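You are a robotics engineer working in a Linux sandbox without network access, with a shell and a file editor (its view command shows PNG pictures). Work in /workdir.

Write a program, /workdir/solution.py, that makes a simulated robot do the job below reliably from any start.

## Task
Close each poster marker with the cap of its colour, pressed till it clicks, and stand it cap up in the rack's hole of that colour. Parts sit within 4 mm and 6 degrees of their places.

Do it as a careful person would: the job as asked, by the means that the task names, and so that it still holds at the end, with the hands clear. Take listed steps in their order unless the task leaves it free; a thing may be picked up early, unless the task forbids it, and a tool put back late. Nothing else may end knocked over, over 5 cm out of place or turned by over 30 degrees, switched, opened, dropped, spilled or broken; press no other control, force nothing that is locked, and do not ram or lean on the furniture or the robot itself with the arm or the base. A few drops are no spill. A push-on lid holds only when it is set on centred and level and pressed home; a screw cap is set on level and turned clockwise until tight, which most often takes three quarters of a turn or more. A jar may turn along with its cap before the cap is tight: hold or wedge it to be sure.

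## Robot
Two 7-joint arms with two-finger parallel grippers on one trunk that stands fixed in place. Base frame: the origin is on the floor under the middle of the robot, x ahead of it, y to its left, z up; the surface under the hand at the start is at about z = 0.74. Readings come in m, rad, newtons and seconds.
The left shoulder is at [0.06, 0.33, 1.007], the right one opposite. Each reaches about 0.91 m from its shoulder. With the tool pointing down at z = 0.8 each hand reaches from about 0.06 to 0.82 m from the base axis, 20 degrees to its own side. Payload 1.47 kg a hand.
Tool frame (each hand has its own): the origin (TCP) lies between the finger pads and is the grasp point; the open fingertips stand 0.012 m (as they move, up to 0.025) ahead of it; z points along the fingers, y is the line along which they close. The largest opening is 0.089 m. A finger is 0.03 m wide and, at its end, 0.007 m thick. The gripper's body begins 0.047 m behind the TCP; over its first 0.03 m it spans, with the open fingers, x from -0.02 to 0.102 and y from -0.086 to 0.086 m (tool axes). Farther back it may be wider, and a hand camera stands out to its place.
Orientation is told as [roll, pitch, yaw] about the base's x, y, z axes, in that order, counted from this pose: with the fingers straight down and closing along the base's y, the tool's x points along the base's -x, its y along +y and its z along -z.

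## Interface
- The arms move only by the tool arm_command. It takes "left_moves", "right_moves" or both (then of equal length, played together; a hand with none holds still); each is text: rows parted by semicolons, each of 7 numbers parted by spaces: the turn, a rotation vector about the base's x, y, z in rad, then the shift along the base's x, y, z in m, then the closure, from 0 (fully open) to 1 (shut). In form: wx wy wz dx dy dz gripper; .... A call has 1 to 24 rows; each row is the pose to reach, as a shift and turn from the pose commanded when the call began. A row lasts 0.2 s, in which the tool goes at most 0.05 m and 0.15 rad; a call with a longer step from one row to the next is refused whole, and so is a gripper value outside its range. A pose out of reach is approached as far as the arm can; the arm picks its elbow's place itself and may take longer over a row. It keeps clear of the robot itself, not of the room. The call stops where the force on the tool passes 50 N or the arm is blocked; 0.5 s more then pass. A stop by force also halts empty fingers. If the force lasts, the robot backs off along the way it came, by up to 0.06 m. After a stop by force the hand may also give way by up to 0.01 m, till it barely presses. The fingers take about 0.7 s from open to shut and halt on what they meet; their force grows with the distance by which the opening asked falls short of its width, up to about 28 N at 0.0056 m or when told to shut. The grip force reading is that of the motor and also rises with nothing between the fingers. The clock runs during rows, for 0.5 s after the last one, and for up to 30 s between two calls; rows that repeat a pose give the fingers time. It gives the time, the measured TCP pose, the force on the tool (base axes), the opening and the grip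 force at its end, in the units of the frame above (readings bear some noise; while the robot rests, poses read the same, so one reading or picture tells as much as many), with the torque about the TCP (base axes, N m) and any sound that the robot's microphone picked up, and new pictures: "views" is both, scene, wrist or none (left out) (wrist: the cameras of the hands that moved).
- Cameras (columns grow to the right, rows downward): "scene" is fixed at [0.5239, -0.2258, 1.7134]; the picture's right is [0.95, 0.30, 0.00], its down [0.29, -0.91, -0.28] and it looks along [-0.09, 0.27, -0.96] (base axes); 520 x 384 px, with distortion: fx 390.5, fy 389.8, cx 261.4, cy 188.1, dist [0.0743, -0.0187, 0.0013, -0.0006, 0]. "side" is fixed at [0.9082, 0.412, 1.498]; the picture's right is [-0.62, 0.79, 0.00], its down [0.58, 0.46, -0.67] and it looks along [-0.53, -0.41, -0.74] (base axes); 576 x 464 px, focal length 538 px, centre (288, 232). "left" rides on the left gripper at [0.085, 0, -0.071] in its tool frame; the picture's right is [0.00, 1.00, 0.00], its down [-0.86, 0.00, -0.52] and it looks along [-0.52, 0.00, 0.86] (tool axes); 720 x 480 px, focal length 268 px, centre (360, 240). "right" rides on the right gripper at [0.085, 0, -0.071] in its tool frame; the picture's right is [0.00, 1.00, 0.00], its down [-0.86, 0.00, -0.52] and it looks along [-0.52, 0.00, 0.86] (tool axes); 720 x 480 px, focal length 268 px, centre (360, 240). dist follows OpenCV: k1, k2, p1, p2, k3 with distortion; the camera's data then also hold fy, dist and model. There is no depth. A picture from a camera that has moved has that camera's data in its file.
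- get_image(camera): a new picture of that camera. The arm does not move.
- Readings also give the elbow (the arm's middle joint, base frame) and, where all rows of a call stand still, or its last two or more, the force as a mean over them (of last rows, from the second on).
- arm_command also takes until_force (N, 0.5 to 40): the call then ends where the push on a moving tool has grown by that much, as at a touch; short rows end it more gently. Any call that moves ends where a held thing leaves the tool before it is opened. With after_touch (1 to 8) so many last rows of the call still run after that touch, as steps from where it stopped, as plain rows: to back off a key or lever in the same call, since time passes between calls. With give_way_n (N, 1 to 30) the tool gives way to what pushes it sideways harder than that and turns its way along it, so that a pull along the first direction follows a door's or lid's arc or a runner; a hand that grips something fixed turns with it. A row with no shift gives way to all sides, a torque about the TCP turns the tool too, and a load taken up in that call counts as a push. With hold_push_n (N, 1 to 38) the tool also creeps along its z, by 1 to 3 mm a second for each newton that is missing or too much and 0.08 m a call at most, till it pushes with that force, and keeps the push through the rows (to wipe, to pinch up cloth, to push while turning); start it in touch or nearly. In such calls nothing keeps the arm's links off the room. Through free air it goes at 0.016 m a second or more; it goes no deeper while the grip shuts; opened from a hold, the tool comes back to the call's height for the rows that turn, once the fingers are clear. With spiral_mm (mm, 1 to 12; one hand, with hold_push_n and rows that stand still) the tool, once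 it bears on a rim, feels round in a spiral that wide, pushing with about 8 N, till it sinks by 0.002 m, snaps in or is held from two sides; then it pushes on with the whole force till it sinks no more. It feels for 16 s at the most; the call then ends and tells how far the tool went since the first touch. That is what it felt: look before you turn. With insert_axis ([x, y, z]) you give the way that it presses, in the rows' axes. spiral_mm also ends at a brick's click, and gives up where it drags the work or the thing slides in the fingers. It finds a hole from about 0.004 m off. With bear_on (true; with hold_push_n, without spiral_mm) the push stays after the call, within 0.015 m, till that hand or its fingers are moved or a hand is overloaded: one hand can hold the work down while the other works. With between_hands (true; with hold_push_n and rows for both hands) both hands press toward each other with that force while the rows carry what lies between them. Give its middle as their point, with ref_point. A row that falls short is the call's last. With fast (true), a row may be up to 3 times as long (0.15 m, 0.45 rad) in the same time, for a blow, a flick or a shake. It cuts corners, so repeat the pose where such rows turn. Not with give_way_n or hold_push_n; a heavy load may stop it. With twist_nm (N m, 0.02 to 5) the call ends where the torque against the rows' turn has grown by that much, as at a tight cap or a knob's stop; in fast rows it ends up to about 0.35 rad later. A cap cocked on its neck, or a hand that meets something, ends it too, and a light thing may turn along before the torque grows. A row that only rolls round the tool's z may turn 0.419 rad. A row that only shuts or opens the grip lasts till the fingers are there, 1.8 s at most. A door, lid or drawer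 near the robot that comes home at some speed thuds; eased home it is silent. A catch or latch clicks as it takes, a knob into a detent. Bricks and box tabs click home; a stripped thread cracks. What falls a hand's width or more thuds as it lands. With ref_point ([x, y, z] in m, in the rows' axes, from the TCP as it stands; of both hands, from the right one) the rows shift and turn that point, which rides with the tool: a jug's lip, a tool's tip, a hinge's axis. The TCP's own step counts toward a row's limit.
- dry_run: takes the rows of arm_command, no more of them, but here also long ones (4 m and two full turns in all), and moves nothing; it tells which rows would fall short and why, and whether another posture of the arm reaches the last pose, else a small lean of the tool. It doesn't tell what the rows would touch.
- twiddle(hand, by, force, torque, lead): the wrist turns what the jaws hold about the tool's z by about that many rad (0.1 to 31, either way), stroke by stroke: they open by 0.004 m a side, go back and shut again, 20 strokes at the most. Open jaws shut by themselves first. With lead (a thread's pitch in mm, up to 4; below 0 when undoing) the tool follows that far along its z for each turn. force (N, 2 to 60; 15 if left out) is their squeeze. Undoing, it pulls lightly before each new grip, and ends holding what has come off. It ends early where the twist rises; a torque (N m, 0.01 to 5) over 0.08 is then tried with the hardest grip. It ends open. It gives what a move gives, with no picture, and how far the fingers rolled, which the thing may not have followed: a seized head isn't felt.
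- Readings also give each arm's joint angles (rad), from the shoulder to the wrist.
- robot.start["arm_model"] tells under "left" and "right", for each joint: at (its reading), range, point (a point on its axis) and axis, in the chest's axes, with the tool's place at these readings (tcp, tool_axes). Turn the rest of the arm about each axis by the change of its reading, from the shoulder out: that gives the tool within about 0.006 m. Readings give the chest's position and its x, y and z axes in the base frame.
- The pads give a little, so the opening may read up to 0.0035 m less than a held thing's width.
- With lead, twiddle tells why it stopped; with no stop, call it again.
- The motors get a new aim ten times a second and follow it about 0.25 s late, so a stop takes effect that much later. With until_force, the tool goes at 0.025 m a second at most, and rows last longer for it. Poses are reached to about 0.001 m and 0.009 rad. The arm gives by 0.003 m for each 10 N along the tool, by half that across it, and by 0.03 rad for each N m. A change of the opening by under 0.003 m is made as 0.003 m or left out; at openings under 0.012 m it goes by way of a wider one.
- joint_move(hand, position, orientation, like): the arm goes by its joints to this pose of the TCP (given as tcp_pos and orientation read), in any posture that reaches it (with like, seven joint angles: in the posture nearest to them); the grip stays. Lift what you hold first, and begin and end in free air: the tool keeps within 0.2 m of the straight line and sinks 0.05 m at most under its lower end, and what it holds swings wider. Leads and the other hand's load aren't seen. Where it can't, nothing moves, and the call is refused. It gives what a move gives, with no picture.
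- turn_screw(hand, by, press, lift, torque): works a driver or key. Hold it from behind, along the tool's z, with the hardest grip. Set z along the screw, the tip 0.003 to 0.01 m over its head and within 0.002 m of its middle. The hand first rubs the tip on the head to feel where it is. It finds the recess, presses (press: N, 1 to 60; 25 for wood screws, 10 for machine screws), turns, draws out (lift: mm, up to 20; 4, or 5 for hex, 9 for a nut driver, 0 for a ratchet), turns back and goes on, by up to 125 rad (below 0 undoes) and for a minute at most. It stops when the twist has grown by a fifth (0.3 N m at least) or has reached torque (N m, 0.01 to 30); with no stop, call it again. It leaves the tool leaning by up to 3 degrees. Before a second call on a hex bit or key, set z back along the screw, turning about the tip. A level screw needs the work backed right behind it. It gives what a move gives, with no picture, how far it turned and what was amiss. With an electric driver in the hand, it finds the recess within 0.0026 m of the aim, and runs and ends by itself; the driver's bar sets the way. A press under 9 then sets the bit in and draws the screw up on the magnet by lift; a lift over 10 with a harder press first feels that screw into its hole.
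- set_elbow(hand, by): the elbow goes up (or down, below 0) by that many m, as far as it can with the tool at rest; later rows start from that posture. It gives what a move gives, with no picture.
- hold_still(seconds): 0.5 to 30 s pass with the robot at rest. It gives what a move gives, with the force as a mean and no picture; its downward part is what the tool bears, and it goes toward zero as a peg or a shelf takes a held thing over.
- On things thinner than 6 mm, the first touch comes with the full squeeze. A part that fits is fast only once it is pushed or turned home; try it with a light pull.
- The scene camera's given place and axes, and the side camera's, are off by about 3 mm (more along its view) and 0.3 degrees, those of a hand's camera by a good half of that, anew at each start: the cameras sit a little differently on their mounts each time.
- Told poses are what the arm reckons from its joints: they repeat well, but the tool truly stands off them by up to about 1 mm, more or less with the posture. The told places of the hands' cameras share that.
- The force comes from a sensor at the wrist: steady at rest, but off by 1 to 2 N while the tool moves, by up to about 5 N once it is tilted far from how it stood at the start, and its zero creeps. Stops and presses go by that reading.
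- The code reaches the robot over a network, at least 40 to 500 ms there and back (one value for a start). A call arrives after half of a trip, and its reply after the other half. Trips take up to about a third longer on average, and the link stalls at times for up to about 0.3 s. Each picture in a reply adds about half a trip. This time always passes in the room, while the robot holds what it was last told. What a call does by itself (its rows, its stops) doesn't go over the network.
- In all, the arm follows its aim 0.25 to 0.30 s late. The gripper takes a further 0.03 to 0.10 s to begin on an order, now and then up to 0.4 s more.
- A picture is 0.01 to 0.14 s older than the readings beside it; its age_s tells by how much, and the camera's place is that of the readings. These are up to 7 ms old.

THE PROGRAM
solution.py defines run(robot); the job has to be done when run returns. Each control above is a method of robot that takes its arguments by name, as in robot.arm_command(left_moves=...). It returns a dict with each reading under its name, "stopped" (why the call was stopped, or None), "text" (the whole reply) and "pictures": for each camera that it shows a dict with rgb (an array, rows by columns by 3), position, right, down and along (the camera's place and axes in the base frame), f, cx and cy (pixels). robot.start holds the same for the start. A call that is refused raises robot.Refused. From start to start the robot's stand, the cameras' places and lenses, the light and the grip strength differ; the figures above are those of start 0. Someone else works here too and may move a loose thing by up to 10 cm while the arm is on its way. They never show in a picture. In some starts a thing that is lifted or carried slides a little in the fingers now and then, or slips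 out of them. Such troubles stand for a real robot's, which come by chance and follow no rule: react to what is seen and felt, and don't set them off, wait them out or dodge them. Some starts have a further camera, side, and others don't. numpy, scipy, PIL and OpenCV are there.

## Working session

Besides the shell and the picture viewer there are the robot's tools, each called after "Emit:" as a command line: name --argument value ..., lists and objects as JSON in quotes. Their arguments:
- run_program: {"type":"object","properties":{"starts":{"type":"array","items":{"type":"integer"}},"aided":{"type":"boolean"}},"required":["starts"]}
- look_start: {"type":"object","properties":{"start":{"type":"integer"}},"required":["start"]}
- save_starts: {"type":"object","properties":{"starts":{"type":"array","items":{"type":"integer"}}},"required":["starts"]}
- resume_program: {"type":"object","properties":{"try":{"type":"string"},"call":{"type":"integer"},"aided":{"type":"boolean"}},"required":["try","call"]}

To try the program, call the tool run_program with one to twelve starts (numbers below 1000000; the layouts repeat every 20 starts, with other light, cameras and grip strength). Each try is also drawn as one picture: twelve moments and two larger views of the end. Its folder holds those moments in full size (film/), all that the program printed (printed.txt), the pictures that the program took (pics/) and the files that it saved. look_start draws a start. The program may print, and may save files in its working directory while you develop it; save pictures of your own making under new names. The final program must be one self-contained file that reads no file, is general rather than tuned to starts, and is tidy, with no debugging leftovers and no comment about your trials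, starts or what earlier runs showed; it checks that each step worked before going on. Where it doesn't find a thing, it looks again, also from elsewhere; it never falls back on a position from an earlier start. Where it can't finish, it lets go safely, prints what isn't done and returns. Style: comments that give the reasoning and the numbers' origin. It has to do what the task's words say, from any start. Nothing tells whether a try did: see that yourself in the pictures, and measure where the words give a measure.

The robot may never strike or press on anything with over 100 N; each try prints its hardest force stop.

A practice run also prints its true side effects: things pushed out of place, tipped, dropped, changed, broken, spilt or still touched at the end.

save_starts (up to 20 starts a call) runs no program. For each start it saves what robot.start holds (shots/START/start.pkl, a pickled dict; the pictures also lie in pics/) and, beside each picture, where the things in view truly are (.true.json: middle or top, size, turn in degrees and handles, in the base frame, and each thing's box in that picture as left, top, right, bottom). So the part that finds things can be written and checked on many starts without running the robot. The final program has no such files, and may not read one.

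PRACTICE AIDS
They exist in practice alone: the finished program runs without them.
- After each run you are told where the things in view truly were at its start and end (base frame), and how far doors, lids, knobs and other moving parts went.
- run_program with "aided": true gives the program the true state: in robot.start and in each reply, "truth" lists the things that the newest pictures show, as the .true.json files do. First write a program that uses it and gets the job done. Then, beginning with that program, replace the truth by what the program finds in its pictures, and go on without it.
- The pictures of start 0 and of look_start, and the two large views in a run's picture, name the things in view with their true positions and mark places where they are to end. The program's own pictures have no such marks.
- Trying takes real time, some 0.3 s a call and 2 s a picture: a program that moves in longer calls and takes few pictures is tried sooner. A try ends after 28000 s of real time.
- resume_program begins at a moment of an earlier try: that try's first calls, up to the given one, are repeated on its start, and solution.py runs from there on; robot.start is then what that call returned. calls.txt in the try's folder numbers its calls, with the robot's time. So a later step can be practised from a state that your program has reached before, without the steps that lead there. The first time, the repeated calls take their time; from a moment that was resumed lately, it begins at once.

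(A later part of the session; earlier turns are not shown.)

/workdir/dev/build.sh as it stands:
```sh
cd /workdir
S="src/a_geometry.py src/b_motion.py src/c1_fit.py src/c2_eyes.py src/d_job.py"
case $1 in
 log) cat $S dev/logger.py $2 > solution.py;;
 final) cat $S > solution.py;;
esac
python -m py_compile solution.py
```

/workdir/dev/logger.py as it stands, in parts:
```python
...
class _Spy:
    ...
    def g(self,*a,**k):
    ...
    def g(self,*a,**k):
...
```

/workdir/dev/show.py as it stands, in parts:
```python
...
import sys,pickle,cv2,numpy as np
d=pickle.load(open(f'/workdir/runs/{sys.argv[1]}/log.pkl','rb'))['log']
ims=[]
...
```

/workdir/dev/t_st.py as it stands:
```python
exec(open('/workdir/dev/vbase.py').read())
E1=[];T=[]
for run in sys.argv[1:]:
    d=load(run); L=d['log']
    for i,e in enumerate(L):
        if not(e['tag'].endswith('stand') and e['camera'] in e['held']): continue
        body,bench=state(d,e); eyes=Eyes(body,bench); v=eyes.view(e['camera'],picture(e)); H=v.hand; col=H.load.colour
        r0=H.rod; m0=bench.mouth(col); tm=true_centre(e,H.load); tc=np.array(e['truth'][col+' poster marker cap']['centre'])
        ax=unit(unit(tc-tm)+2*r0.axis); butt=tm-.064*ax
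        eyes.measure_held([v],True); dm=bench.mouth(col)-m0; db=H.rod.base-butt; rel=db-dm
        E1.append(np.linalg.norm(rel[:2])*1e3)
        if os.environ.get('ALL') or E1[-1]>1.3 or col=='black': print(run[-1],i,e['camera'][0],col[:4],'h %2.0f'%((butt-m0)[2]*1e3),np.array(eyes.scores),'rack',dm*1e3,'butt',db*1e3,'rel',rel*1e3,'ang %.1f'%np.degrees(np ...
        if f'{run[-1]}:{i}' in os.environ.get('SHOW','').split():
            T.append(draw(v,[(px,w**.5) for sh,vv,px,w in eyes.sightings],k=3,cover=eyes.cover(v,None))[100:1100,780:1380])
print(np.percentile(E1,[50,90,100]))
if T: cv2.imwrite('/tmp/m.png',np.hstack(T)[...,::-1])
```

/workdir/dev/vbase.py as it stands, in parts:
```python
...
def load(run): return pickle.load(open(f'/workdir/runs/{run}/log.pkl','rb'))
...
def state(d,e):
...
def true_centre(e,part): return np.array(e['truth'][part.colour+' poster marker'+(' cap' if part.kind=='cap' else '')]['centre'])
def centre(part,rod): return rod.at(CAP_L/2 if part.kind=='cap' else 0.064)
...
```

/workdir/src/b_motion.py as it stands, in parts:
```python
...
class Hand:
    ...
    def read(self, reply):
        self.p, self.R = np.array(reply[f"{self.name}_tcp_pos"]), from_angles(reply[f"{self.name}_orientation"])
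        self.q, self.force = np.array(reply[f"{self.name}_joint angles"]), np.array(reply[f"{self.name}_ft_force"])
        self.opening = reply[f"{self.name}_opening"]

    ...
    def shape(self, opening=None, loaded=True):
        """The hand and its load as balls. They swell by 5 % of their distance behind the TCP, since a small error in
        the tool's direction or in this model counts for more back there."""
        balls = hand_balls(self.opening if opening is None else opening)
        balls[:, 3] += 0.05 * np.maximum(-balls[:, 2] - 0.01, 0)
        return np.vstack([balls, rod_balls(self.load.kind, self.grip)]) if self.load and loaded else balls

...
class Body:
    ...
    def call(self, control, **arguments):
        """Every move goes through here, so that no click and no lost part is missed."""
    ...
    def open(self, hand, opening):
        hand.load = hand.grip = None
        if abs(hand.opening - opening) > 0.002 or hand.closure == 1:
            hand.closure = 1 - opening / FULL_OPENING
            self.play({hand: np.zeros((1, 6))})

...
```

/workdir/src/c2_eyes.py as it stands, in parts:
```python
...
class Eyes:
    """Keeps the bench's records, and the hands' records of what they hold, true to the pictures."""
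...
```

```bash
cd /workdir && cat >> dev/vbase.py <<'E'
_sight=Eyes.sight
def _sight2(self,shape,view,reach):
    r=_sight(self,shape,view,reach); self.__dict__.setdefault('scores',[]).append(r[0].score); self.__dict__.setdefault('sightings',[]).append(r[1]); return r
Eyes.sight=_sight2
E
python dev/t_meet.py 012_start{2,3} | cut -c1-170 | tail -12; python dev/t_st.py 012_start{2,3} | cut -c1-170| tail -22
```

```text
2 6 blac gap  28 [0.53 0.65 0.31 0.75 0.6  0.74] [ 0.27 -1.31  0.62] abs 1.3 1.8 ang 0.4 0.2
2 8 blac gap   4 [0.44 0.59 0.42 0.59 0.6  0.79] [ 0.45  0.47 -2.75] abs 1.4 3.3 ang 0.3 0.2
2 65 oran gap   4 [0.85 0.64 0.77 0.86] [ 0.93  1.44 -0.64] abs 1.5 0.4 ang 0.9 0.2
3 70 blac gap  28 [0.38 0.74 0.6  0.77] [-0.75  0.83  1.61] abs 2.3 0.8 ang 0.5 0.3
3 72 blac gap   5 [0.84 0.7  0.61 0.7 ] [0.1  0.   1.88] abs 1.9 0.4 ang 0.3 1.2
[0.75 1.21 1.72]
2 10 r blac h 20 [0.68 0.68 0.93] rack [ 1.17 -0.18 -0.43] butt [1.52 0.31 0.03] rel [0.35 0.49 0.45] ang 0.6
2 11 r blac h 10 [0.71 0.93] rack [ 1.7   0.1  -0.07] butt [ 1.63 -0.29 -0.35] rel [-0.07 -0.39 -0.28] ang 0.6
2 69 r oran h 18 [0.66 0.67 0.75] rack [2.76 0.65 0.67] butt [-4.18 -1.06  0.08] rel [-6.94 -1.71 -0.59] ang 4.5
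2 70 r oran h  8 [0.64 0.64 0.83] rack [0. 0. 0.] butt [ 3.04  0.19 -0.64] rel [ 3.04  0.19 -0.64] ang 0.3
3 12 r blue h 21 [0.71 0.94] rack [-1.79  0.86  1.27] butt [-11.99   0.55   0.63] rel [-10.19  -0.3   -0.64] ang 6.2
3 34 r gree h  8 [0.72 0.89] rack [-2.07  0.75  1.64] butt [-0.73  0.08 -1.33] rel [ 1.34 -0.67 -2.97] ang 1.0
3 47 l yell h 21 [0.77 0.79] rack [-1.67 -0.45 -1.52] butt [ 0.88 -1.03 -4.05] rel [ 2.54 -0.58 -2.53] ang 0.1
3 56 r oran h 21 [0.75 0.81] rack [-1.67  1.4   1.06] butt [-0.16  1.24 -1.17] rel [ 1.51 -0.16 -2.23] ang 0.4
3 65 l red h 21 [0.75 0.77] rack [-1.95 -0.07 -1.12] butt [ 0.8  -1.44 -2.49] rel [ 2.75 -1.38 -1.37] ang 1.3
3 66 l red h  9 [0.75 0.84] rack [-1.19 -0.51 -1.29] butt [ 1.46 -1.32 -2.92] rel [ 2.65 -0.81 -1.63] ang 1.2
3 74 l blac h 19 [0.53 0.59 0.  ] rack [0. 0. 0.] butt [ 2.37  1.56 -1.57] rel [ 2.37  1.56 -1.57] ang 0.4
3 75 l blac h  9 [0.56 0.66 0.  ] rack [0. 0. 0.] butt [ 2.18 -0.87 -1.62] rel [ 2.18 -0.87 -1.62] ang 0.5
3 76 l blac h  8 [0.58 0.58 0.  ] rack [0. 0. 0.] butt [ 2.26  0.39 -1.5 ] rel [ 2.26  0.39 -1.5 ] ang 0.6
3 77 l blac h  8 [0.53 0.64 0.  ] rack [0. 0. 0.] butt [ 2.12  0.56 -1.54] rel [ 2.12  0.56 -1.54] ang 0.5
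3 78 l blac h  9 [0.56 0.66 0.  ] rack [0. 0. 0.] butt [ 1.8  -0.79 -2.03] rel [ 1.8  -0.79 -2.03] ang 0.3
[ 0.92  2.92 10.2 ]
```

```bash
cd /workdir && sh dev/build.sh log && echo built
```

```text
built
```

Emit:
run_program --starts '[21,22]' --aided true

```text
start 21: the program ran to its end; ended at 787 s after 590 calls; force stops 0; side effects: none; picture: runs/013_start21/film.png
truly, at the start (base frame, m): red poster marker middle [0.644, -0.369, 0.757], turned 90.0 degrees; orange poster marker middle [0.644, 0.106, 0.757], turned 90.0 degrees; yellow poster marker middle [0.644, -0.269, 0.757], turned 90.0 degrees; green poster marker middle [0.644, 0.198, 0.757], turned 90.0 degrees; blue poster marker middle [0.644, 0.06, 0.757], turned 90.0 degrees; purple poster marker middle [0.626, -0.319, 0.757], turned 90.0 degrees; black poster marker middle [0.626, 0.152, 0.757], turned 90.0 degrees; red poster marker cap middle [0.59, -0.064, 0.766], turned 90.0 degrees; orange poster marker cap middle [0.645, -0.172, 0.766], turned 90.0 degrees; yellow poster marker cap middle [0.645, -0.028, 0.766], turned 90.0 degrees; green poster marker cap middle [0.59, -0.136, 0.766], turned 90.0 degrees; blue poster marker cap middle [0.59, -0.208, 0.766], turned 90.0 degrees; purple poster marker cap middle [0.59, 0.008, 0.766], turned 90.0 degrees; black poster marker cap middle [0.645, -0.1, 0.766], turned 90.0 degrees; marker work board middle [0.69, -0.1, 0.746], turned -90.0 degrees
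truly, at the end (base frame, m): red poster marker middle [0.784, 0.014, 0.825], turned -4.0 degrees; orange poster marker middle [0.783, -0.023, 0.825], turned 33.0 degrees; yellow poster marker middle [0.785, -0.062, 0.825], turned 173.0 degrees; green poster marker middle [0.784, -0.1, 0.825], turned 160.0 degrees; blue poster marker middle [0.784, -0.137, 0.825], turned 31.0 degrees; purple poster marker middle [0.784, -0.175, 0.825], turned 5.0 degrees; black poster marker middle [0.784, -0.213, 0.825], turned 41.0 degrees; red poster marker cap middle [0.784, 0.014, 0.882], turned 60.0 degrees; orange poster marker cap middle [0.783, -0.023, 0.882], turned -5.0 degrees; yellow poster marker cap middle [0.785, -0.062, 0.882], turned 123.0 degrees; green poster marker cap middle [0.784, -0.1, 0.882], turned -127.0 degrees; blue poster marker cap middle [0.784, -0.137, 0.882], turned -4.0 degrees; purple poster marker cap middle [0.784, -0.175, 0.882], turned 129.0 degrees; black poster marker cap middle [0.784, -0.213, 0.882], turned -70.0 degrees
Setback: the rack is no longer where it was.
Setback: the black marker or its cap has shifted in the fingers.
All markers are closed and stand in the rack.

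start 22: the program ran to its end; ended at 1629 s after 1027 calls; force stops 0; side effects: none; picture: runs/013_start22/film.png
truly, at the start (base frame, m): red poster marker middle [0.644, -0.169, 0.757], turned 90.0 degrees; orange poster marker middle [0.644, 0.306, 0.757], turned 90.0 degrees; yellow poster marker middle [0.644, -0.069, 0.757], turned 90.0 degrees; green poster marker middle [0.644, 0.398, 0.757], turned 90.0 degrees; blue poster marker middle [0.644, 0.26, 0.757], turned 90.0 degrees; purple poster marker middle [0.626, -0.119, 0.757], turned 90.0 degrees; black poster marker middle [0.626, 0.352, 0.757], turned 90.0 degrees; red poster marker cap middle [0.59, 0.136, 0.766], turned 90.0 degrees; orange poster marker cap middle [0.645, 0.028, 0.766], turned 90.0 degrees; yellow poster marker cap middle [0.645, 0.172, 0.766], turned 90.0 degrees; green poster marker cap middle [0.59, 0.064, 0.766], turned 90.0 degrees; blue poster marker cap middle [0.59, -0.008, 0.766], turned 90.0 degrees; purple poster marker cap middle [0.59, 0.208, 0.766], turned 90.0 degrees; black poster marker cap middle [0.645, 0.1, 0.766], turned 90.0 degrees
truly, at the end (base frame, m): red poster marker middle [0.784, 0.214, 0.825], turned 139.0 degrees; orange poster marker middle [0.587, 0.07, 0.757], turned 177.0 degrees; yellow poster marker middle [0.785, 0.139, 0.825], turned 118.0 degrees; green poster marker middle [0.784, 0.101, 0.825], turned 0.0 degrees; blue poster marker middle [0.784, 0.063, 0.825], turned -11.0 degrees; purple poster marker middle [0.785, 0.025, 0.825], turned 169.0 degrees; black poster marker middle [0.784, -0.013, 0.825], turned -176.0 degrees; red poster marker cap middle [0.784, 0.214, 0.882], turned -165.0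 degrees; orange poster marker cap middle [0.665, 0.121, 0.758], turned 145.0 degrees; yellow poster marker cap middle [0.785, 0.139, 0.882], turned 56.0 degrees; green poster marker cap middle [0.784, 0.101, 0.882], turned -65.0 degrees; blue poster marker cap middle [0.784, 0.063, 0.882], turned 74.0 degrees; purple poster marker cap middle [0.785, 0.025, 0.882], turned -118.0 degrees; black poster marker cap middle [0.784, -0.013, 0.882], turned 119.0 degrees
Setback: the purple marker or its cap has shifted in the fingers.
Setback: the purple cap doesn't go on.
Setback: the purple cap doesn't go on.
Setback: the fingers met something at the purple cap.
Setback: the orange cap doesn't go on.
Setback: the orange marker or its cap has shifted in the fingers.
Setback: the orange cap doesn't go on.
Setback: the orange cap doesn't go on.
Setback: the orange marker or its cap has shifted in the fingers.
Setback: no place where both hands can reach the orange marker.
Setback: the orange marker or its cap has shifted in the fingers.
Setback: no place where both hands can reach the orange marker.
Setback: no place where both hands can reach the orange marker.
Setback: the orange marker or its cap has shifted in the fingers.
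Setback: no place where both hands can reach the orange marker.
Setback: no place where both hands can reach the orange marker.
Not done: orange.
```

```bash
cd /workdir && head -60 runs/013_start21/notes.txt | cut -c1-420
```

```text
   0.0 #0         <find_rack> [ 0.787 -0.095  0.795] 
  14.8 #10   stand_by right
  18.3 #12   stand_by right
  24.2 #16   stand_by left
  42.6 #28         <survey> rack [784.694 -98.713 794.876] [0.778, -0.1, 0.772] ['black', 'purple', 'blue', 'green', 'yellow', 'orange', 'red']
{'scene': array([-0.5, -0.9, -2. ,  0.2, -0.1,  0.2]), 'left': array([-0. , -1.1, -3.2,  0. ,  0. ,  0.1]), 'right': array([-1.1, -0.5,  0.6, -0. , -0.1, -0. ])}
red marker err [ 0.4  1.9 -0.1] red cap err [-1.5  1.2 -0.1] orange marker err [-0.6  0.  -0.1] orange cap err [ 0.4  0.9 -0.1] yellow marker err [ 0.5  1.8 -0.1] yellow cap err [-2.5  0.7 -0.1] green marker err [-0.2  0.2 -0.1] green cap err [ 0.4  0.7 -0.1] blue marker err [-0.1  0.4 -0.1] blue cap err [ 0.2  0.5 -0.1] purple marker err [ 2.   1.5 -0.1] purple cap err [-1.3  1.1 -0.1] black marker err [ 0.7 -0.2 -0
 sRK 0.81/1.00 lRK 0.89/1.00 lRK 0.81/1.00 lRK 0.91/1.00 lRK 0.72/1.00 rRK 0.95/1.00 rRK 0.89/1.00 rRK 0.92/1.00 rRK 0.95/1.00
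  42.6 #28  finish red
  42.6 #28   pick right red marker
  54.1 #32         <update> red marker err [-0.2  1.  -0.9] rma 0.90/1.00 rma 0.90/1.00 rma 0.91/1.00
  62.5 #37       picked at 55.0 ang 90 open 0.016 q [ 0.117  0.508 -0.211  1.758  0.131  0.888 -0.15 ]
  62.5 #37   pick left red cap
  65.4 #40         <update> red cap err [ 2.   1.9 -1.9] lca 0.88/1.00 lca 0.74/1.00 lca 0.87/1.00 lca 0.92/1.00
  72.5 #44       picked at 18.5 ang -25 open 0.0181 q [ 0.862  0.803 -0.11   1.288 -0.415  1.103 -1.375]
  72.5 #44   put_cap_on right left
  72.5 #44    bring_together right left
  72.5 #44     stand_by left
  75.3 #45         route right False 4
  87.2 #51       together [ 0.589 -0.     0.848] [-0.029  0.386  0.922] [ 0.234  0.97  -0.141  1.363  1.223  1.546 -2.262] [ 0.365  0.724 -0.145  1.206  0.695  1.543  0.382]
  87.2 #53         <measure_held> l d[ 0.2 -0.1 -0. ] 0.4° err [-2.4 -1.4 -1.3] | r d[-0.7  0.3  0.7] 0.2° err [ 0.9  0.7 -0.1] lca 0.91/0.55 rca 0.27/0.51 lma 0.93/0.65 rma 0.75/0.82
  88.9 #56         <measure_held> l d[ 1.9 -0.  -3.8] 0.7° err [-0.1 -0.4  0.1] | r d[-0.2 -0.1  0.1] 0.1° err [-0.3  0.4 -0.3] lca 0.87/0.55 rca 0.76/0.26 lma 0.92/0.66 rma 0.74/0.78
  90.5 #59         <measure_held> l d[ 0.2 -0.1 -0.2] 0.1° err [0.4 0.8 0.2] | r d[-0.   0.1 -0.3] 0.1° err [-0.1  0.3 -0.3] lca 0.90/0.53 rca 0.75/0.26 lma 0.93/0.65 rma 0.73/0.82
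  94.1 #61         TOUCH True left 6.2 F [0.  0.2 0.5]
  94.1 #61   press left
  95.1 #62         F 0.6 lat 1.4 hold -0.7 2.0 pos 795.5 713.5 
  96.1 #63         F 4.5 lat 0.6 hold -1.1 1.5 pos 797.3 715.3 
  97.1 #64         F 6.2 lat 0.5 hold -1.1 1.8 pos 796.9 714.8 
  98.1 #65         F 7.5 lat 0.7 hold -1.4 2.2 pos 795.5 713.6 
  99.2 #66         F 11.0 lat 0.1 hold -1.8 2.3 pos 796.7 714.8 
 100.2 #67         F 12.8 lat 0.6 hold -2.0 2.9 pos 796.1 714.3 
 101.2 #68         F 14.9 lat 0.5 hold -2.0 3.2 pos 794.8 713.0 
 102.2 #69         F 17.2 lat 0.2 hold -2.1 3.5 pos 794.8 712.8 
 103.2 #70         F 18.8 lat 0.1 hold -2.1 3.7 pos 796.0 714.1 
 104.2 #71         F 20.0 lat 0.3 hold -2.3 4.2 pos 794.2 712.3 
 105.3 #72     arm_command heard snap stopped None
 105.3 #72         F 21.0 lat 1.3 hold -2.5 4.4 pos 791.8 711.1 click
 106.3 #73         F 7.3 lat 5.8 hold -2.3 5.6 pos 788.4 707.8 click
 107.3 #74         F 3.0 lat 3.6 hold -1.5 5.4 pos 794.0 713.1 click
 108.3 #75         F 0.3 lat 3.3 hold -1.6 4.9 pos 798.0 717.0 click
 108.3 #77         <measure_held> l d[ 1.1  0.8 -0.8] 1.0° err [-0.  -0.1 -0.1] | r d[0.5 0.  0.2] 0.1° err [-0.  -0.1 -0.1] lcl 0.93/0.53 rcl 0.72/0.54
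 112.5 #79   stand left
 112.5 #79         route left False None
 112.5 #79    stand_by right
 115.5 #81         route left False 4
 116.7 #82    REFUSED joint_move it found no way there; nothing moved [array([ 0.332,  0.78 , -0.08 ,  0.937,  0.686,  1.731,  0.538]), array([ 0.12 ,  0.4  , -0.168,  1.517,  0.072,  1.234, -2.154])] [ 0.464  0.72  -0.128  0.961  0.288  1.409 -1.045]
 126.6 #84    REFUSED joint_move it found no way there; nothing moved [array([ 0.386,  0.724,  0.014,  0.949,  0.194,  1.407, -1.005]), array([ 0.119,  0.4  , -0.168,  1.517,  0.07 ,  1.234, -2.154])] [ 0.587  0.659 -0.157  0.985 -0.123  1.083 -2.622]
 138.3 #88         <measure_held> l d[-2.2 -0.4  1.4] 1.7° err [-0.3 -0.4  0. ] rack [ 0.  -1.1  0.1] lcl 0.76/0.81 lRK 0.84/0.86
 140.2 #90         <measure_held> l d[ 0.3 -0.2  2.1] 1.1° err [ 1.6  0.1 -3.1] rack [-0.8  0.   0. ] lcl 0.75/0.83 lRK 0.91/0.94
 144.3 #92         TOUCH False left 3.6 F [-0.5  0.7  3.7]
 147.7 #96         <check_racked> [True] lcl 0.74/0.67
 147.7 #96  finish orange
 147.7 #96   pick left orange marker
 150.5 #97         route left False 3
 157.2 #102         <update> orange marker err [ 0.6  0.1 -0. ] lma 0.89/1.00 lma 0.90/1.00 lma 0.90/1.00
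 165.6 #107       picked at 55.0 ang 90 open 0.0155 q [ 0.483  0.641 -0.143  1.531  0.101  0.984  0.314]
 165.6 #107   pick right orange cap
 168.1 #110         <update> orange cap err [ 0.9  1.3 -0.5] rca 0.84/1.00 rca 0.71/1.00 rca 0.85/1.00 rca 0.84/1.00
 175.2 #114       picked at 17.0 ang 0 open 0.0181 q [ 0.346  0.579 -0.096  1.607  0.054  0.949 -2.119]
 175.2 #114   put_cap_on left right
```

```bash
cd /workdir && grep -n -E "finish|TROUBLE" runs/013_start22/notes.txt | cut -c1-120 | head -24; sed -n 1,5p runs/013_start22/notes.txt | cut -c1-500
```

```text
9:  44.9 #26  finish black
57: 158.7 #97  finish purple
71: 204.7 #124 TROUBLE the purple marker or its cap has shifted in the fingers
72: 204.7 #124  finish purple
95: 277.0 #174 TROUBLE the purple cap doesn't go on
96: 277.0 #174  finish purple
123: 364.5 #230 TROUBLE the purple cap doesn't go on
124: 364.5 #230  finish purple
145: 429.2 #266 TROUBLE the fingers met something at the purple cap
146: 429.2 #266  finish blue
180: 544.6 #336  finish green
232: 684.7 #419  finish yellow
275: 795.6 #491  finish orange
300: 886.0 #548 TROUBLE the orange cap doesn't go on
301: 886.0 #548  finish orange
312: 913.1 #566 TROUBLE the orange marker or its cap has shifted in the fingers
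313: 913.1 #566  finish orange
331: 965.7 #607 TROUBLE the orange cap doesn't go on
332: 965.7 #607  finish orange
362:1077.2 #677 TROUBLE the orange cap doesn't go on
363:1077.2 #677  finish red
406:1183.4 #748  finish purple
473:1327.5 #844  finish orange
489:1389.9 #883 TROUBLE the orange marker or its cap has shifted in the fingers
   0.0 #0         <find_rack> [0.784 0.099 0.795] 
  21.8 #13   stand_by left
  38.0 #22   stand_by left
  38.0 #22   stand_by left
  44.9 #26         <survey> rack [783.554  99.763 794.225] [0.778, 0.1, 0.772] ['black', 'purple', 'blue', 'green', 'yellow', 'orange', 'red']
```

```bash
cd /workdir && sed -n '6,8p;57,145p' runs/013_start22/notes.txt | cut -c1-250 | sed 's/  */ /g'
```

```text
{'scene': array([-0.1, 0.3, -1.6, -0.1, 0.1, 0.3]), 'left': array([-0.6, -0.6, 0.1, 0. , -0. , 0.1]), 'right': array([-0.4, 1.6, 1.6, -0.1, -0. , -0. ])}
red marker err [-2.3 -1.3 -0.8] red cap err [-1.9 0.2 -0.8] orange marker err [-1.6 -1.2 -0.8] orange cap err [-3.1 -1.1 -0.8] yellow marker err [-2.3 -1. -0.8] yellow cap err [-0.9 0.3 -0.8] green marker err [-0.8 -0.6 -0.8] green cap err [-1.2 -
 sRK 0.78/1.00 lRK 0.93/1.00 lRK 0.87/1.00 lRK 0.92/1.00 lRK 0.93/1.00 rRK 0.91/1.00 rRK 0.84/1.00 rRK 0.92/1.00 rRK 0.94/1.00
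 158.7 #97 finish purple
 158.7 #97 pick right purple marker
 162.1 #98 route right False 3
 166.2 #102 <update> purple marker err [-0.5 -0.2 -1.3] rma 0.95/1.00 rma 0.95/1.00 rma 0.95/1.00
 175.7 #107 picked at 55.0 ang 90 open 0.0155 q [ 0.115 0.641 0.3 1.553 -0.208 0.986 -2.665]
 175.7 #107 pick left purple cap
 179.6 #110 <update> purple cap err [-0.5 -0.9 0.7] lca 0.84/1.00 lca 0.70/1.00 lca 0.84/1.00 lca 0.85/1.00
 188.8 #114 picked at 17.0 ang 0 open 0.017 q [ 0.337 0.391 -0.122 1.901 0.072 0.859 -1.658]
 188.8 #114 put_cap_on right left
 188.8 #114 bring_together right left
 188.8 #114 route right False 4
 199.8 #119 route left True 4
 204.7 #122 together [0.685 0.126 0.845] [-0.151 0.438 0.886] [ 0.38 1.037 -0.007 1.227 1.482 0.951 -2.316] [ 0.307 0.461 -0.197 1.658 0.67 0.915 -0.293]
 204.7 #124 <measure_held> l d[-16.5 0.8 19.4] 37.1° err [ -0.9 -9.9 -19.1] | r d[ 0. -0.1 -0.2] 0.5° err [-0.5 0.2 -0.6] lca 0.68/0.43 rca 0.71/0.11 lca 0.89/0.85 rca 0.66/0.09 lca 0.88/0.81 rca 0.37/0.74 lma 0.87/0.60 rma 0.77/0.75
 204.7 #124 TROUBLE the purple marker or its cap has shifted in the fingers
 204.7 #124 finish purple
 204.7 #124 put_cap_on right left
 204.7 #124 bring_together right left
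 212.5 #126 together [0.686 0.126 0.844] [-0.147 0.445 0.884] [ 0.38 1.037 -0.007 1.227 1.482 0.951 -2.316] [ 0.517 0.305 -0.192 1.876 -0.372 0.606 1.726]
 212.5 #128 <measure_held> l d[-0.8 -1. -0.5] 2.0° err [ 7.5 -2.7 -21. ] | r d[ 0.4 -0.1 -0.2] 0.2° err [-0.6 -0.2 -0.1] lca 0.88/0.81 rca 0.33/0.38 lma 0.40/0.17 rma 0.77/0.78
 215.0 #131 <measure_held> l d[-2.3 -0.6 -1.6] 1.3° err [ 6. -4.4 -20. ] | r d[ 0.1 -0. 0.2] 0.1° err [-0.6 0. -0.1] lca 0.86/0.55 rca 0.35/0.68 lma 0.46/0.23 rma 0.77/0.76
 219.8 #133 TOUCH False left 0.8 F [-0.2 0.2 0.6]
 221.3 #136 <measure_held> l d[1.8 0.6 1.1] 0.8° err [ 7.7 -2. -20.3] | r d[ 0.1 0. -0.1] 0.1° err [-0.6 -0.1 0.1] lca 0.89/0.85 rca 0.39/0.38 lma 0.51/0.86 rma 0.77/0.76
 226.1 #138 TOUCH False left 0.5 F [-0.1 0.1 -0.2]
 227.5 #141 <measure_held> l d[-0.2 -0.1 -0.2] 0.2° err [ 7.2 -2.1 -20.7] | r d[ 0. 0. -0.3] 0.1° err [-0.6 -0.2 0.2] lca 0.88/0.83 rca 0.35/0.38 lma 0.48/0.09 rma 0.75/0.76
 232.2 #143 TOUCH False left 0.7 F [-0.2 0. 0.3]
 233.7 #146 <measure_held> l d[-1.9 -0.2 -1.2] 0.4° err [ 5.8 -4.4 -20.1] | r d[-0. -0.1 0.3] 0.1° err [-0.6 0. 0.1] lca 0.89/0.85 rca 0.38/0.66 lma 0.45/0.27 rma 0.77/0.77
 238.4 #148 TOUCH False left 1.0 F [-0.3 0.4 2. ]
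 239.9 #151 <measure_held> l d[2.1 0.4 1.3] 0.6° err [ 7.4 -1.9 -20.9] | r d[-0.1 0. 0. ] 0.1° err [-0.6 0.1 -0. ] lca 0.88/0.83 rca 0.35/0.64 lma 0.51/0.87 rma 0.76/0.77
 244.6 #153 TOUCH False left 1.1 F [0.2 0.2 0.1]
 246.1 #156 <measure_held> l d[-0.2 -0.3 -0.1] 0.4° err [ 7.1 -3.2 -21. ] | r d[ 0. 0. -0.3] 0.0° err [-0.6 -0.1 0.1] lca 0.89/0.85 rca 0.37/0.38 lma 0.71/0.09 rma 0.76/0.74
 250.8 #158 TOUCH False left 0.6 F [0. 0.2 0. ]
 252.2 #161 <measure_held> l d[-3.6 -0.5 -2.3] 1.4° err [ 4.8 -6. -19.7] | r d[-1.2 0.3 0.8] 1.0° err [-0.4 0.9 -1.7] lca 0.86/0.53 rca 0.34/0.85 lma 0.50/0.37 rma 0.71/0.80
 256.0 #163 lay_down left
 256.0 #163 stand_by right
 262.1 #166 stand_by right
 277.0 #174 <update> purple cap err [ 7.3 14.2 -13.6] lca 0.77/1.00 lca 0.87/1.00 lca 0.62/1.00 lca 0.90/1.00
 277.0 #174 PLACE purple cap (array([0.66 , 0.12 , 0.751]), array([-0.413, -0.843, 0.344])) -> (array([0.65 , 0.105, 0.75 ]), array([-0.483, -0.821, -0.305])) err [ 7.3 14.2 -13.6]
 277.0 #174 TROUBLE the purple cap doesn't go on
 277.0 #174 finish purple
 277.0 #174 pick left purple cap
 280.0 #175 route left False 3
 287.5 #180 <update> purple cap err [-0.6 -2.2 -1.7] lca 0.94/0.85 lca 0.93/1.00 lca 0.74/1.00 lca 0.94/0.85
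 287.5 #180 PLACE purple cap (array([0.65 , 0.105, 0.75 ]), array([-0.483, -0.821, -0.305])) -> (array([0.642, 0.089, 0.762]), array([-0.47 , -0.814, -0.342])) err [-0.6 -2.2 -1.7]
 287.5 #180 route left False 3
 297.1 #186 <update> purple cap err [-3.2 -5.2 1.5] lca 0.91/0.85 lca 0.85/1.00 lca 0.79/1.00 lca 0.90/1.00
 297.1 #186 PLACE purple cap (array([0.626, 0.061, 0.75 ]), array([0.47 , 0.814, 0.342])) -> (array([0.632, 0.072, 0.742]), array([ 0.009, -0.009, 1. ])) err [-3.2 -5.2 1.5]
 305.7 #190 picked at 17.0 ang 0 open 0.018 q [ 0.38 0.677 0.061 1.459 -0.049 1.023 -1.639]
 305.7 #190 put_cap_on right left
 305.7 #190 bring_together right left
 305.7 #190 stand_by left
 320.7 #197 together [0.582 0.228 0.846] [0.019 0.4 0.916] [ 0.803 1.093 0.084 1.698 0.169 -0.955 -0.426] [ 0.133 0.253 -0.178 1.883 0.518 1.107 -1.112]
 320.7 #199 <measure_held> l d[-4. 0.1 4.5] 0.3° err [ 0.7 -2.9 -2.2] | r d[ 1.3 -0.1 -0.4] 0.5° err [ 0.6 -0. 0.5] lca 0.75/0.57 rca 0.44/0.26 lma 0.86/0.61 rma 0.78/0.78
 323.1 #202 <measure_held> l d[-0.1 0.2 -9.6] 0.1° err [1. 1.8 7. ] | r d[-1.1 -0.2 0.1] 0.1° err [ 0.6 -1.2 -0.6] lca 0.72/0.64 rca 0.77/0.23 lma 0.89/0.62 rma 0.78/0.76
 325.5 #205 <measure_held> l d[-8.9 -0. -2.1] 0.6° err [-4.9 7.9 5.2] | r d[0.8 0.4 0.1] 0.2° err [ 0.8 -0.3 0.3] lca 0.67/0.51 rca 0.79/0.28 lma 0.84/0.59 rma 0.79/0.78
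 327.8 #208 <measure_held> l d[-0.7 -0. 0.3] 0.5° err [-5.3 8.7 5.9] | r d[-0.1 -0.3 -0.1] 0.2° err [ 0.5 -1. 0. ] lca 0.61/0.45 rca 0.76/0.32 lma 0.76/0.60 rma 0.78/0.80
 331.6 #210 TOUCH True left 28.3 F [-0.2 0.2 -0.1]
 332.8 #213 <measure_held> l d[ 0. -0.3 0.1] 0.3° err [-4.9 8.5 5.8] | r d[ 0.2 -0.1 -0.3] 0.2° err [ 0.3 -0.3 0.3] lca 0.57/0.45 rca 0.76/0.36 lma 0.77/0.64 rma 0.77/0.81
 336.6 #215 TOUCH True left 28.2 F [-0.1 0.2 0.8]
 339.2 #217 lay_down left
 339.2 #217 stand_by right
 339.2 #217 route right True 3
 349.9 #222 stand_by right
 364.5 #229 MOVED orange poster marker cap [0.645, 0.028, 0.766] -> [0.655, 0.051, 0.758] 154.0 89
 364.5 #230 <update> purple cap err [0. 1.2 1.3] lca 0.94/0.85 lca 0.80/1.00 lca 0.81/1.00 lca 0.94/0.85
 364.5 #230 PLACE purple cap (array([ 0.593, -0.108, 0.771]), array([-0.363, -0.869, -0.336])) -> (array([ 0.59 , -0.117, 0.77 ]), array([-0.416, -0.908, -0.05 ])) err [0. 1.2 1.3]
 364.5 #230 TROUBLE the purple cap doesn't go on
 364.5 #230 finish purple
 364.5 #230 lay_down right
 364.5 #230 stand_by left
 364.5 #230 route left True 3
 381.7 #239 MOVED purple poster marker [0.702, -0.118, 0.762] -> [0.702, -0.123, 0.757] 84.0 90
 383.5 #241 <update> purple marker err [-1. 0.7 -0.5] rma 0.94/1.00 rma 0.94/1.00 rma 0.93/1.00
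 383.5 #241 PLACE orange cap (array([0.642, 0.027, 0.748]), array([0., 0., 1.])) -> (array([0.651, 0.045, 0.748]), array([-0., 0., 1.])) err [-4.4 -6.4 7.2]
 383.5 #241 PLACE purple marker (array([ 0.765, -0.125, 0.762]), array([-0.993, 0.117, -0.005])) -> (array([ 0.765, -0.13 , 0.755]), array([-0.993, 0.115, 0.02 ])) err [-1. 0.7 -0.5]
 383.5 #241 pick right purple marker
 388.2 #244 <update> purple marker err [-0.6 0.9 -1. ] rma 0.95/1.00 rma 0.95/1.00 rma 0.94/1.00
 397.6 #249 picked at 55.0 ang 90 open 0.0155 q [ 0.187 0.927 0.211 1.045 -0.166 1.203 -2.648]
 397.6 #249 pick left purple cap
 398.9 #250 stand_by right
 401.2 #251 stand_by right
 411.8 #256 <update> purple cap err [-1.4 -3.6 -4.8] lca 0.92/0.85 lca 0.81/1.00 lca 0.76/1.00 lca 0.92/0.85
 411.8 #256 PLACE purple cap (array([ 0.59 , -0.117, 0.77 ]), array([-0.416, -0.908, -0.05 ])) -> (array([ 0.589, -0.124, 0.77 ]), array([-0.418, -0.825, -0.381])) err [-1.4 -3.6 -4.8]
 411.8 #256 route left False 3
 421.3 #261 <update> purple cap err [ -3.1 -4. -22.2] lca 0.85/1.00 lca 0.85/1.00 lca 0.71/1.00 lca 0.85/1.00
 421.3 #261 PLACE purple cap (array([ 0.575, -0.152, 0.757]), array([0.418, 0.825, 0.381])) -> (array([ 0.571, -0.152, 0.748]), array([ 0.508, 0.851, -0.131])) err [ -3.1 -4. -22.2]
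 429.2 #266 <update> purple cap err [-5.3 -1.8 -2.3] lca 0.61/1.00 lca 0.65/1.00 lca 0.86/1.00 lca 0.85/1.00
 429.2 #266 PLACE purple cap (array([ 0.571, -0.152, 0.748]), array([ 0.508, 0.851, -0.131])) -> (array([ 0.578, -0.136, 0.749]), array([ 0. , -0.011, 1. ])) err [-5.3 -1.8 -2.3]
 429.2 #266 TROUBLE the fingers met something at the purple cap
```

```bash
cd /workdir && cat > dev/crop.py <<'E'
"""python dev/crop.py run call[:camera] ... -> /tmp/m.png crops (env W,H,Y,K) of logged pictures, by call number"""
import sys,pickle,cv2,numpy as np,os
d=pickle.load(open(f'/workdir/runs/{sys.argv[1]}/log.pkl','rb'))['log']; g=lambda k,v:float(os.environ.get(k,v))
W,H,Y,K,N=int(g('W',240)),int(g('H',340)),int(g('Y',60)),g('K',1.5),int(g('N',4)); ims=[]
for n in map(int,sys.argv[2:]):
    e=min(d,key=lambda e:abs(e['n']-n)); im=cv2.imdecode(e['png'],1); c=np.zeros((480,720,3),np.uint8); x=(720-im.shape[1])//2; c[:im.shape[0],x:x+im.shape[1]]=im
    c=cv2.resize(c[Y:Y+H,360-W//2:360+W//2],None,fx=K,fy=K,interpolation=cv2.INTER_CUBIC); c=(255*(c/255.)**g('G',.8)).astype(np.uint8)
    cv2.putText(c,f"#{e['n']} {e['camera']} {e['tag'].split('/')[-1]}",(5,15),0,0.5,(255,255,0),1); ims.append(c)
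N=min(N,len(ims))
while len(ims)%N: ims.append(np.zeros_like(ims[0]))
cv2.imwrite('/tmp/m.png',np.vstack([np.hstack(ims[i:i+N]) for i in range(0,len(ims),N)])[...,::-1])
E
python dev/crop.py 013_start22 123 124 127 128 198 201 204 205
```

```text
(no output)
```

View /tmp/m.png

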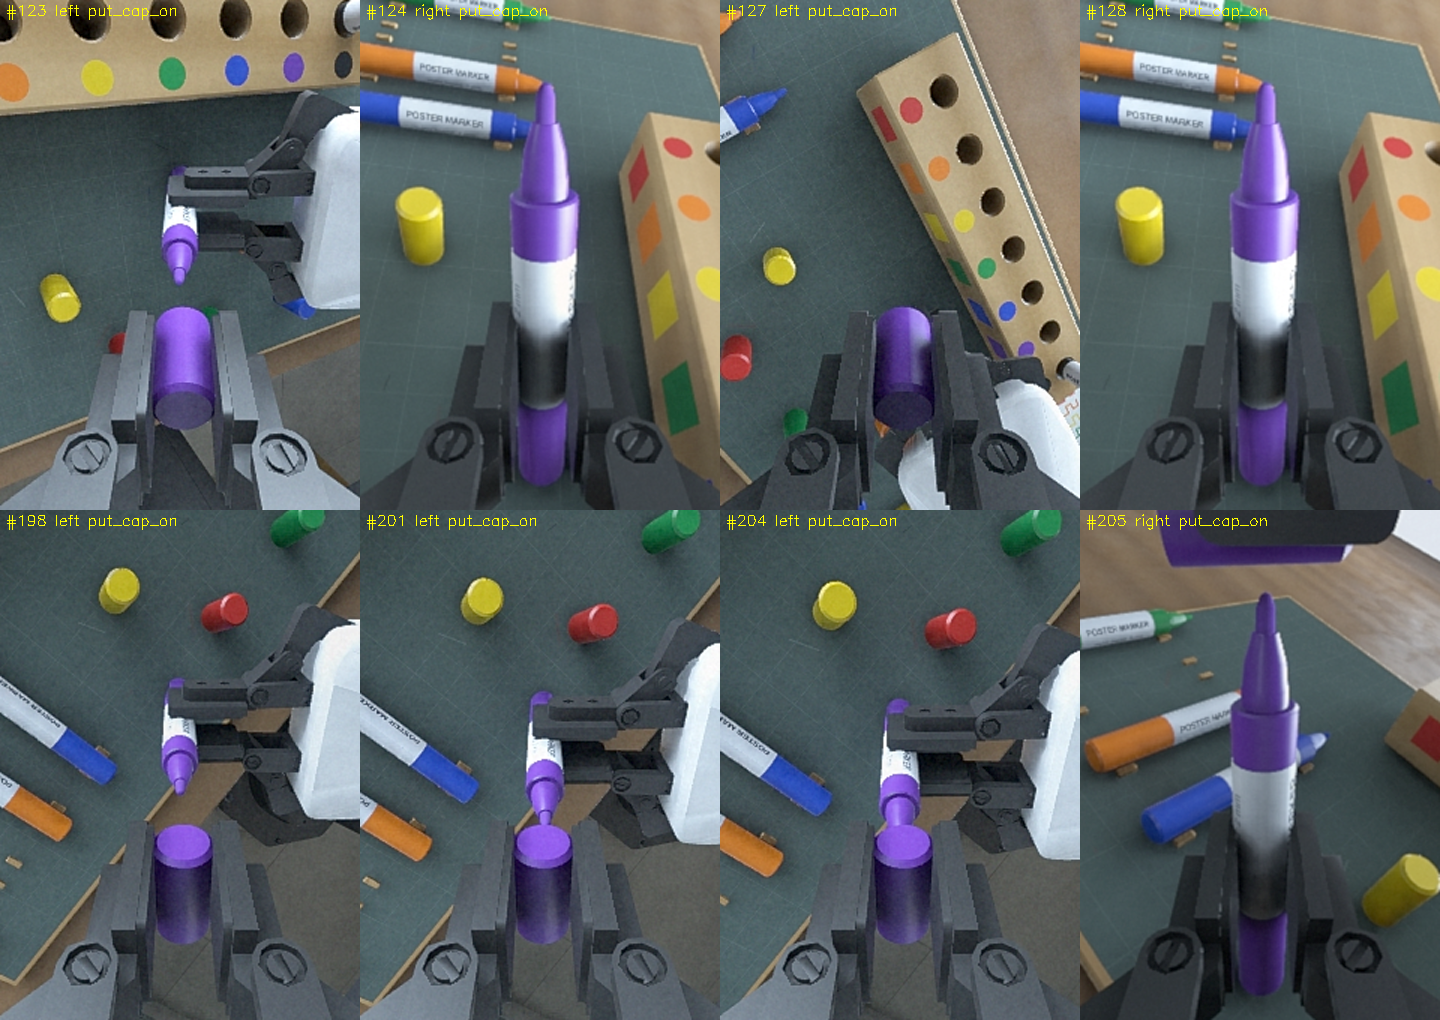

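```bash
cd /workdir && grep -B4 -A3 TROUBLE runs/013_start21/notes.txt | cut -c1-260 | sed 's/  */ /g'; grep -h -E "TOUCH" runs/013_start21/notes.txt | awk '{printf "%s %s | ",$4,$6}'; echo; grep -c REFUSED runs/013_start2?/notes.txt; tail -1 runs/013_start21/notes.txt
cat > dev/t_slide.py <<'E'
exec(open('/workdir/dev/vbase.py').read())
for run in sys.argv[1:]:
    d=load(run); last={}; out=[]
    for e in d['log']:
        if 'held' not in e or e['camera'] not in e['held']: continue
        body,bench=state(d,e); h=next(h for h in body.hands if h.name==e['camera']); c=h.R.T@(true_centre(e,h.load)-h.p); k=(h.name,h.load.colour,h.load.kind)
        ref=last.get(k,centre(h.load,h.grip)); last[k]=c
        if np.linalg.norm(c-ref)>.0035: out.append('#%d %s %s %s'%(e['n'],h.load,e['tag'].split('/')[-1],np.round(1e3*(c-ref))))
    print(run,'; '.join(out))
E
python dev/t_slide.py 010_start0 012_start{2,3,4,5} 013_start21 | cut -c1-900
```

```text
 648.6 #481 stand_by right
 653.5 #484 stand_by right
 655.5 #485 route left True 3
 659.2 #492 <find_rack> [ 0.785 -0.098 0.795] 
 659.2 #492 TROUBLE the rack is no longer where it was
 659.2 #492 finish purple
 659.2 #492 stand left
 661.9 #494 <measure_held> l d[-3.5 1.1 12.6] 5.3° err [ 1.2 -0.6 -1. ] rack [-1.4 -1.6 -0.1] lcl 0.79/0.86 lRK 0.51/0.45
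--
 699.2 #519 stand_by right
 701.7 #520 route left False 4
 711.0 #526 together [ 0.59 -0.035 0.854] [ 0.037 -0.175 0.984] [ 0.206 0.99 -0.033 1.471 1.449 1.496 -2.382] [ 0.466 0.442 -0.054 1.55 0.223 1.126 -2.592]
 711.0 #528 <measure_held> l d[-2.1 -0. -0.8] 0.2° err [ 0.5 1.5 -0.7] | r d[-5.7 2.1 5.3] 37.0° err [-3.6 4. -9. ] lca 0.67/0.19 rca 0.67/0.51 lca 0.66/0.19 rca 0.82/0.85 lca 0.22/0.49 rca 0.83/0.85 lma 0.57/0.76 rma 0.67/0.59 lma 0.50/0.81 rma 
 711.0 #528 TROUBLE the black marker or its cap has shifted in the fingers
 711.0 #528 finish black
 711.0 #528 put_cap_on left right
 711.0 #528 bring_together left right
True 6.2 | False 3.6 | True 6.2 | True 4.4 | True 6.1 | True 5.1 | True 6.9 | True 4.2 | True 6.2 | True 7.0 | True 6.1 | True 5.5 | True 10.5 | True 6.3 | 
runs/013_start21/notes.txt:2
runs/013_start22/notes.txt:1
 786.6 #588 END cpu 74 {'red': 0, 'orange': 0, 'yellow': 0, 'green': 0, 'blue': 0, 'purple': 1, 'black': 1}
010_start0 #238 purple closed marker press_with_fingertips [-5. -1. -0.]; #269 purple closed marker hand_over [-3.  1. -2.]; #387 black closed marker press_with_fingertips [-7. -0. -0.]
012_start2 #375 orange closed marker stand [ 9. -0. -7.]
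012_start3 
012_start4 
012_start5 
013_start21 #52 red cap put_cap_on [ 1.  0. -3.]; #172 orange closed marker stand [31. -1. -5.]; #255 yellow closed marker stand [30. -1. -8.]; #327 green closed marker stand [21.  0. -2.]; #405 blue closed marker stand [19. -1.  1.]; #489 purple closed marker stand [ 48.   1. -17.]; #555 black closed marker finish [  6.   0. -13.]; #572 black closed marker stand [41. -1. 14.]
```

```bash
cd /workdir && grep -v -E " F [0-9-]|route|stand_by" runs/013_start21/notes.txt | awk '{n=substr($2,2)+0} (n>=150&&n<=182)||(n>=470&&n<=500)' | cut -c1-220 | sed 's/  */ /g'; W=480 H=400 Y=0 K=1 N=3 python dev/crop.py 013_start21 172 489 494
```

```text
 213.7 #150 <measure_held> l d[-0.9 -0.4 0.3] 0.3° err [ 0.2 0.7 -1.9] | r d[ 0.4 -0.1 0.7] 0.3° err [ 0.2 0.7 -1.9] lcl 0.73/0.57 rcl 0.71/0.48
 216.8 #152 hand_over left
 216.8 #152 bring_together left right
 225.3 #156 together [ 0.581 -0.129 0.847] [ 0.019 -0.378 0.926] [ 0.485 0.977 0.194 2.004 -0.154 -1.084 -0.393] [ 0.283 0.024 -0.206 2.388 1.464 0.703 1.384]
 225.3 #158 <measure_held> l d[ 1.6 0.2 -0.2] 0.0° err [-0.1 0.3 -0.6] lcl 0.77/0.81 rcl 0.88/0.66
 233.2 #163 stand right
 245.9 #172 <measure_held> r d[-0.2 -0.6 1.6] 0.6° err [0.3 1.1 0.2] rack [ 0.5 1.4 -0.1] rcl 0.72/0.84 rRK 0.92/0.54
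 247.8 #174 <measure_held> r d[-0.6 -0.3 0.7] 0.8° err [ 1.2 1.5 -1.7] rack [-0.2 -0.4 -0. ] rcl 0.73/0.83 rRK 0.93/0.41
 252.9 #176 TOUCH True left 4.4 F [-0.4 0.2 0.2]
 256.8 #180 <check_racked> [True] rcl 0.80/0.68
 256.8 #180 finish yellow
 256.8 #180 pick right yellow marker
 632.3 #470 hand_over right
 632.3 #470 bring_together right left
 640.6 #474 together [0.6 0.021 0.848] [0.062 0.367 0.928] [ 0.232 0.873 -0.072 1.555 1.36 1.351 -2.274] [ 0.726 0.136 -0.052 2.286 -1.874 0.534 -0.412]
 640.6 #476 <measure_held> r d[-0. 0.4 -0.3] 0.2° err [ 0.8 1.1 -1. ] lcl 0.91/0.68 rcl 0.78/0.83
 648.6 #481 stand left
 659.2 #492 <find_rack> [ 0.785 -0.098 0.795] 
 659.2 #492 TROUBLE the rack is no longer where it was
 659.2 #492 finish purple
 659.2 #492 stand left
 661.9 #494 <measure_held> l d[-3.5 1.1 12.6] 5.3° err [ 1.2 -0.6 -1. ] rack [-1.4 -1.6 -0.1] lcl 0.79/0.86 lRK 0.51/0.45
 663.7 #496 <measure_held> l d[-0.3 -0.1 -0.2] 0.3° err [ 1.2 -0.3 -2.1] rack [ 0.6 -0.1 -0.1] lcl 0.81/0.86 lRK 0.78/0.18
 667.9 #498 TOUCH True left 5.5 F [0. 0. 0.9]
```

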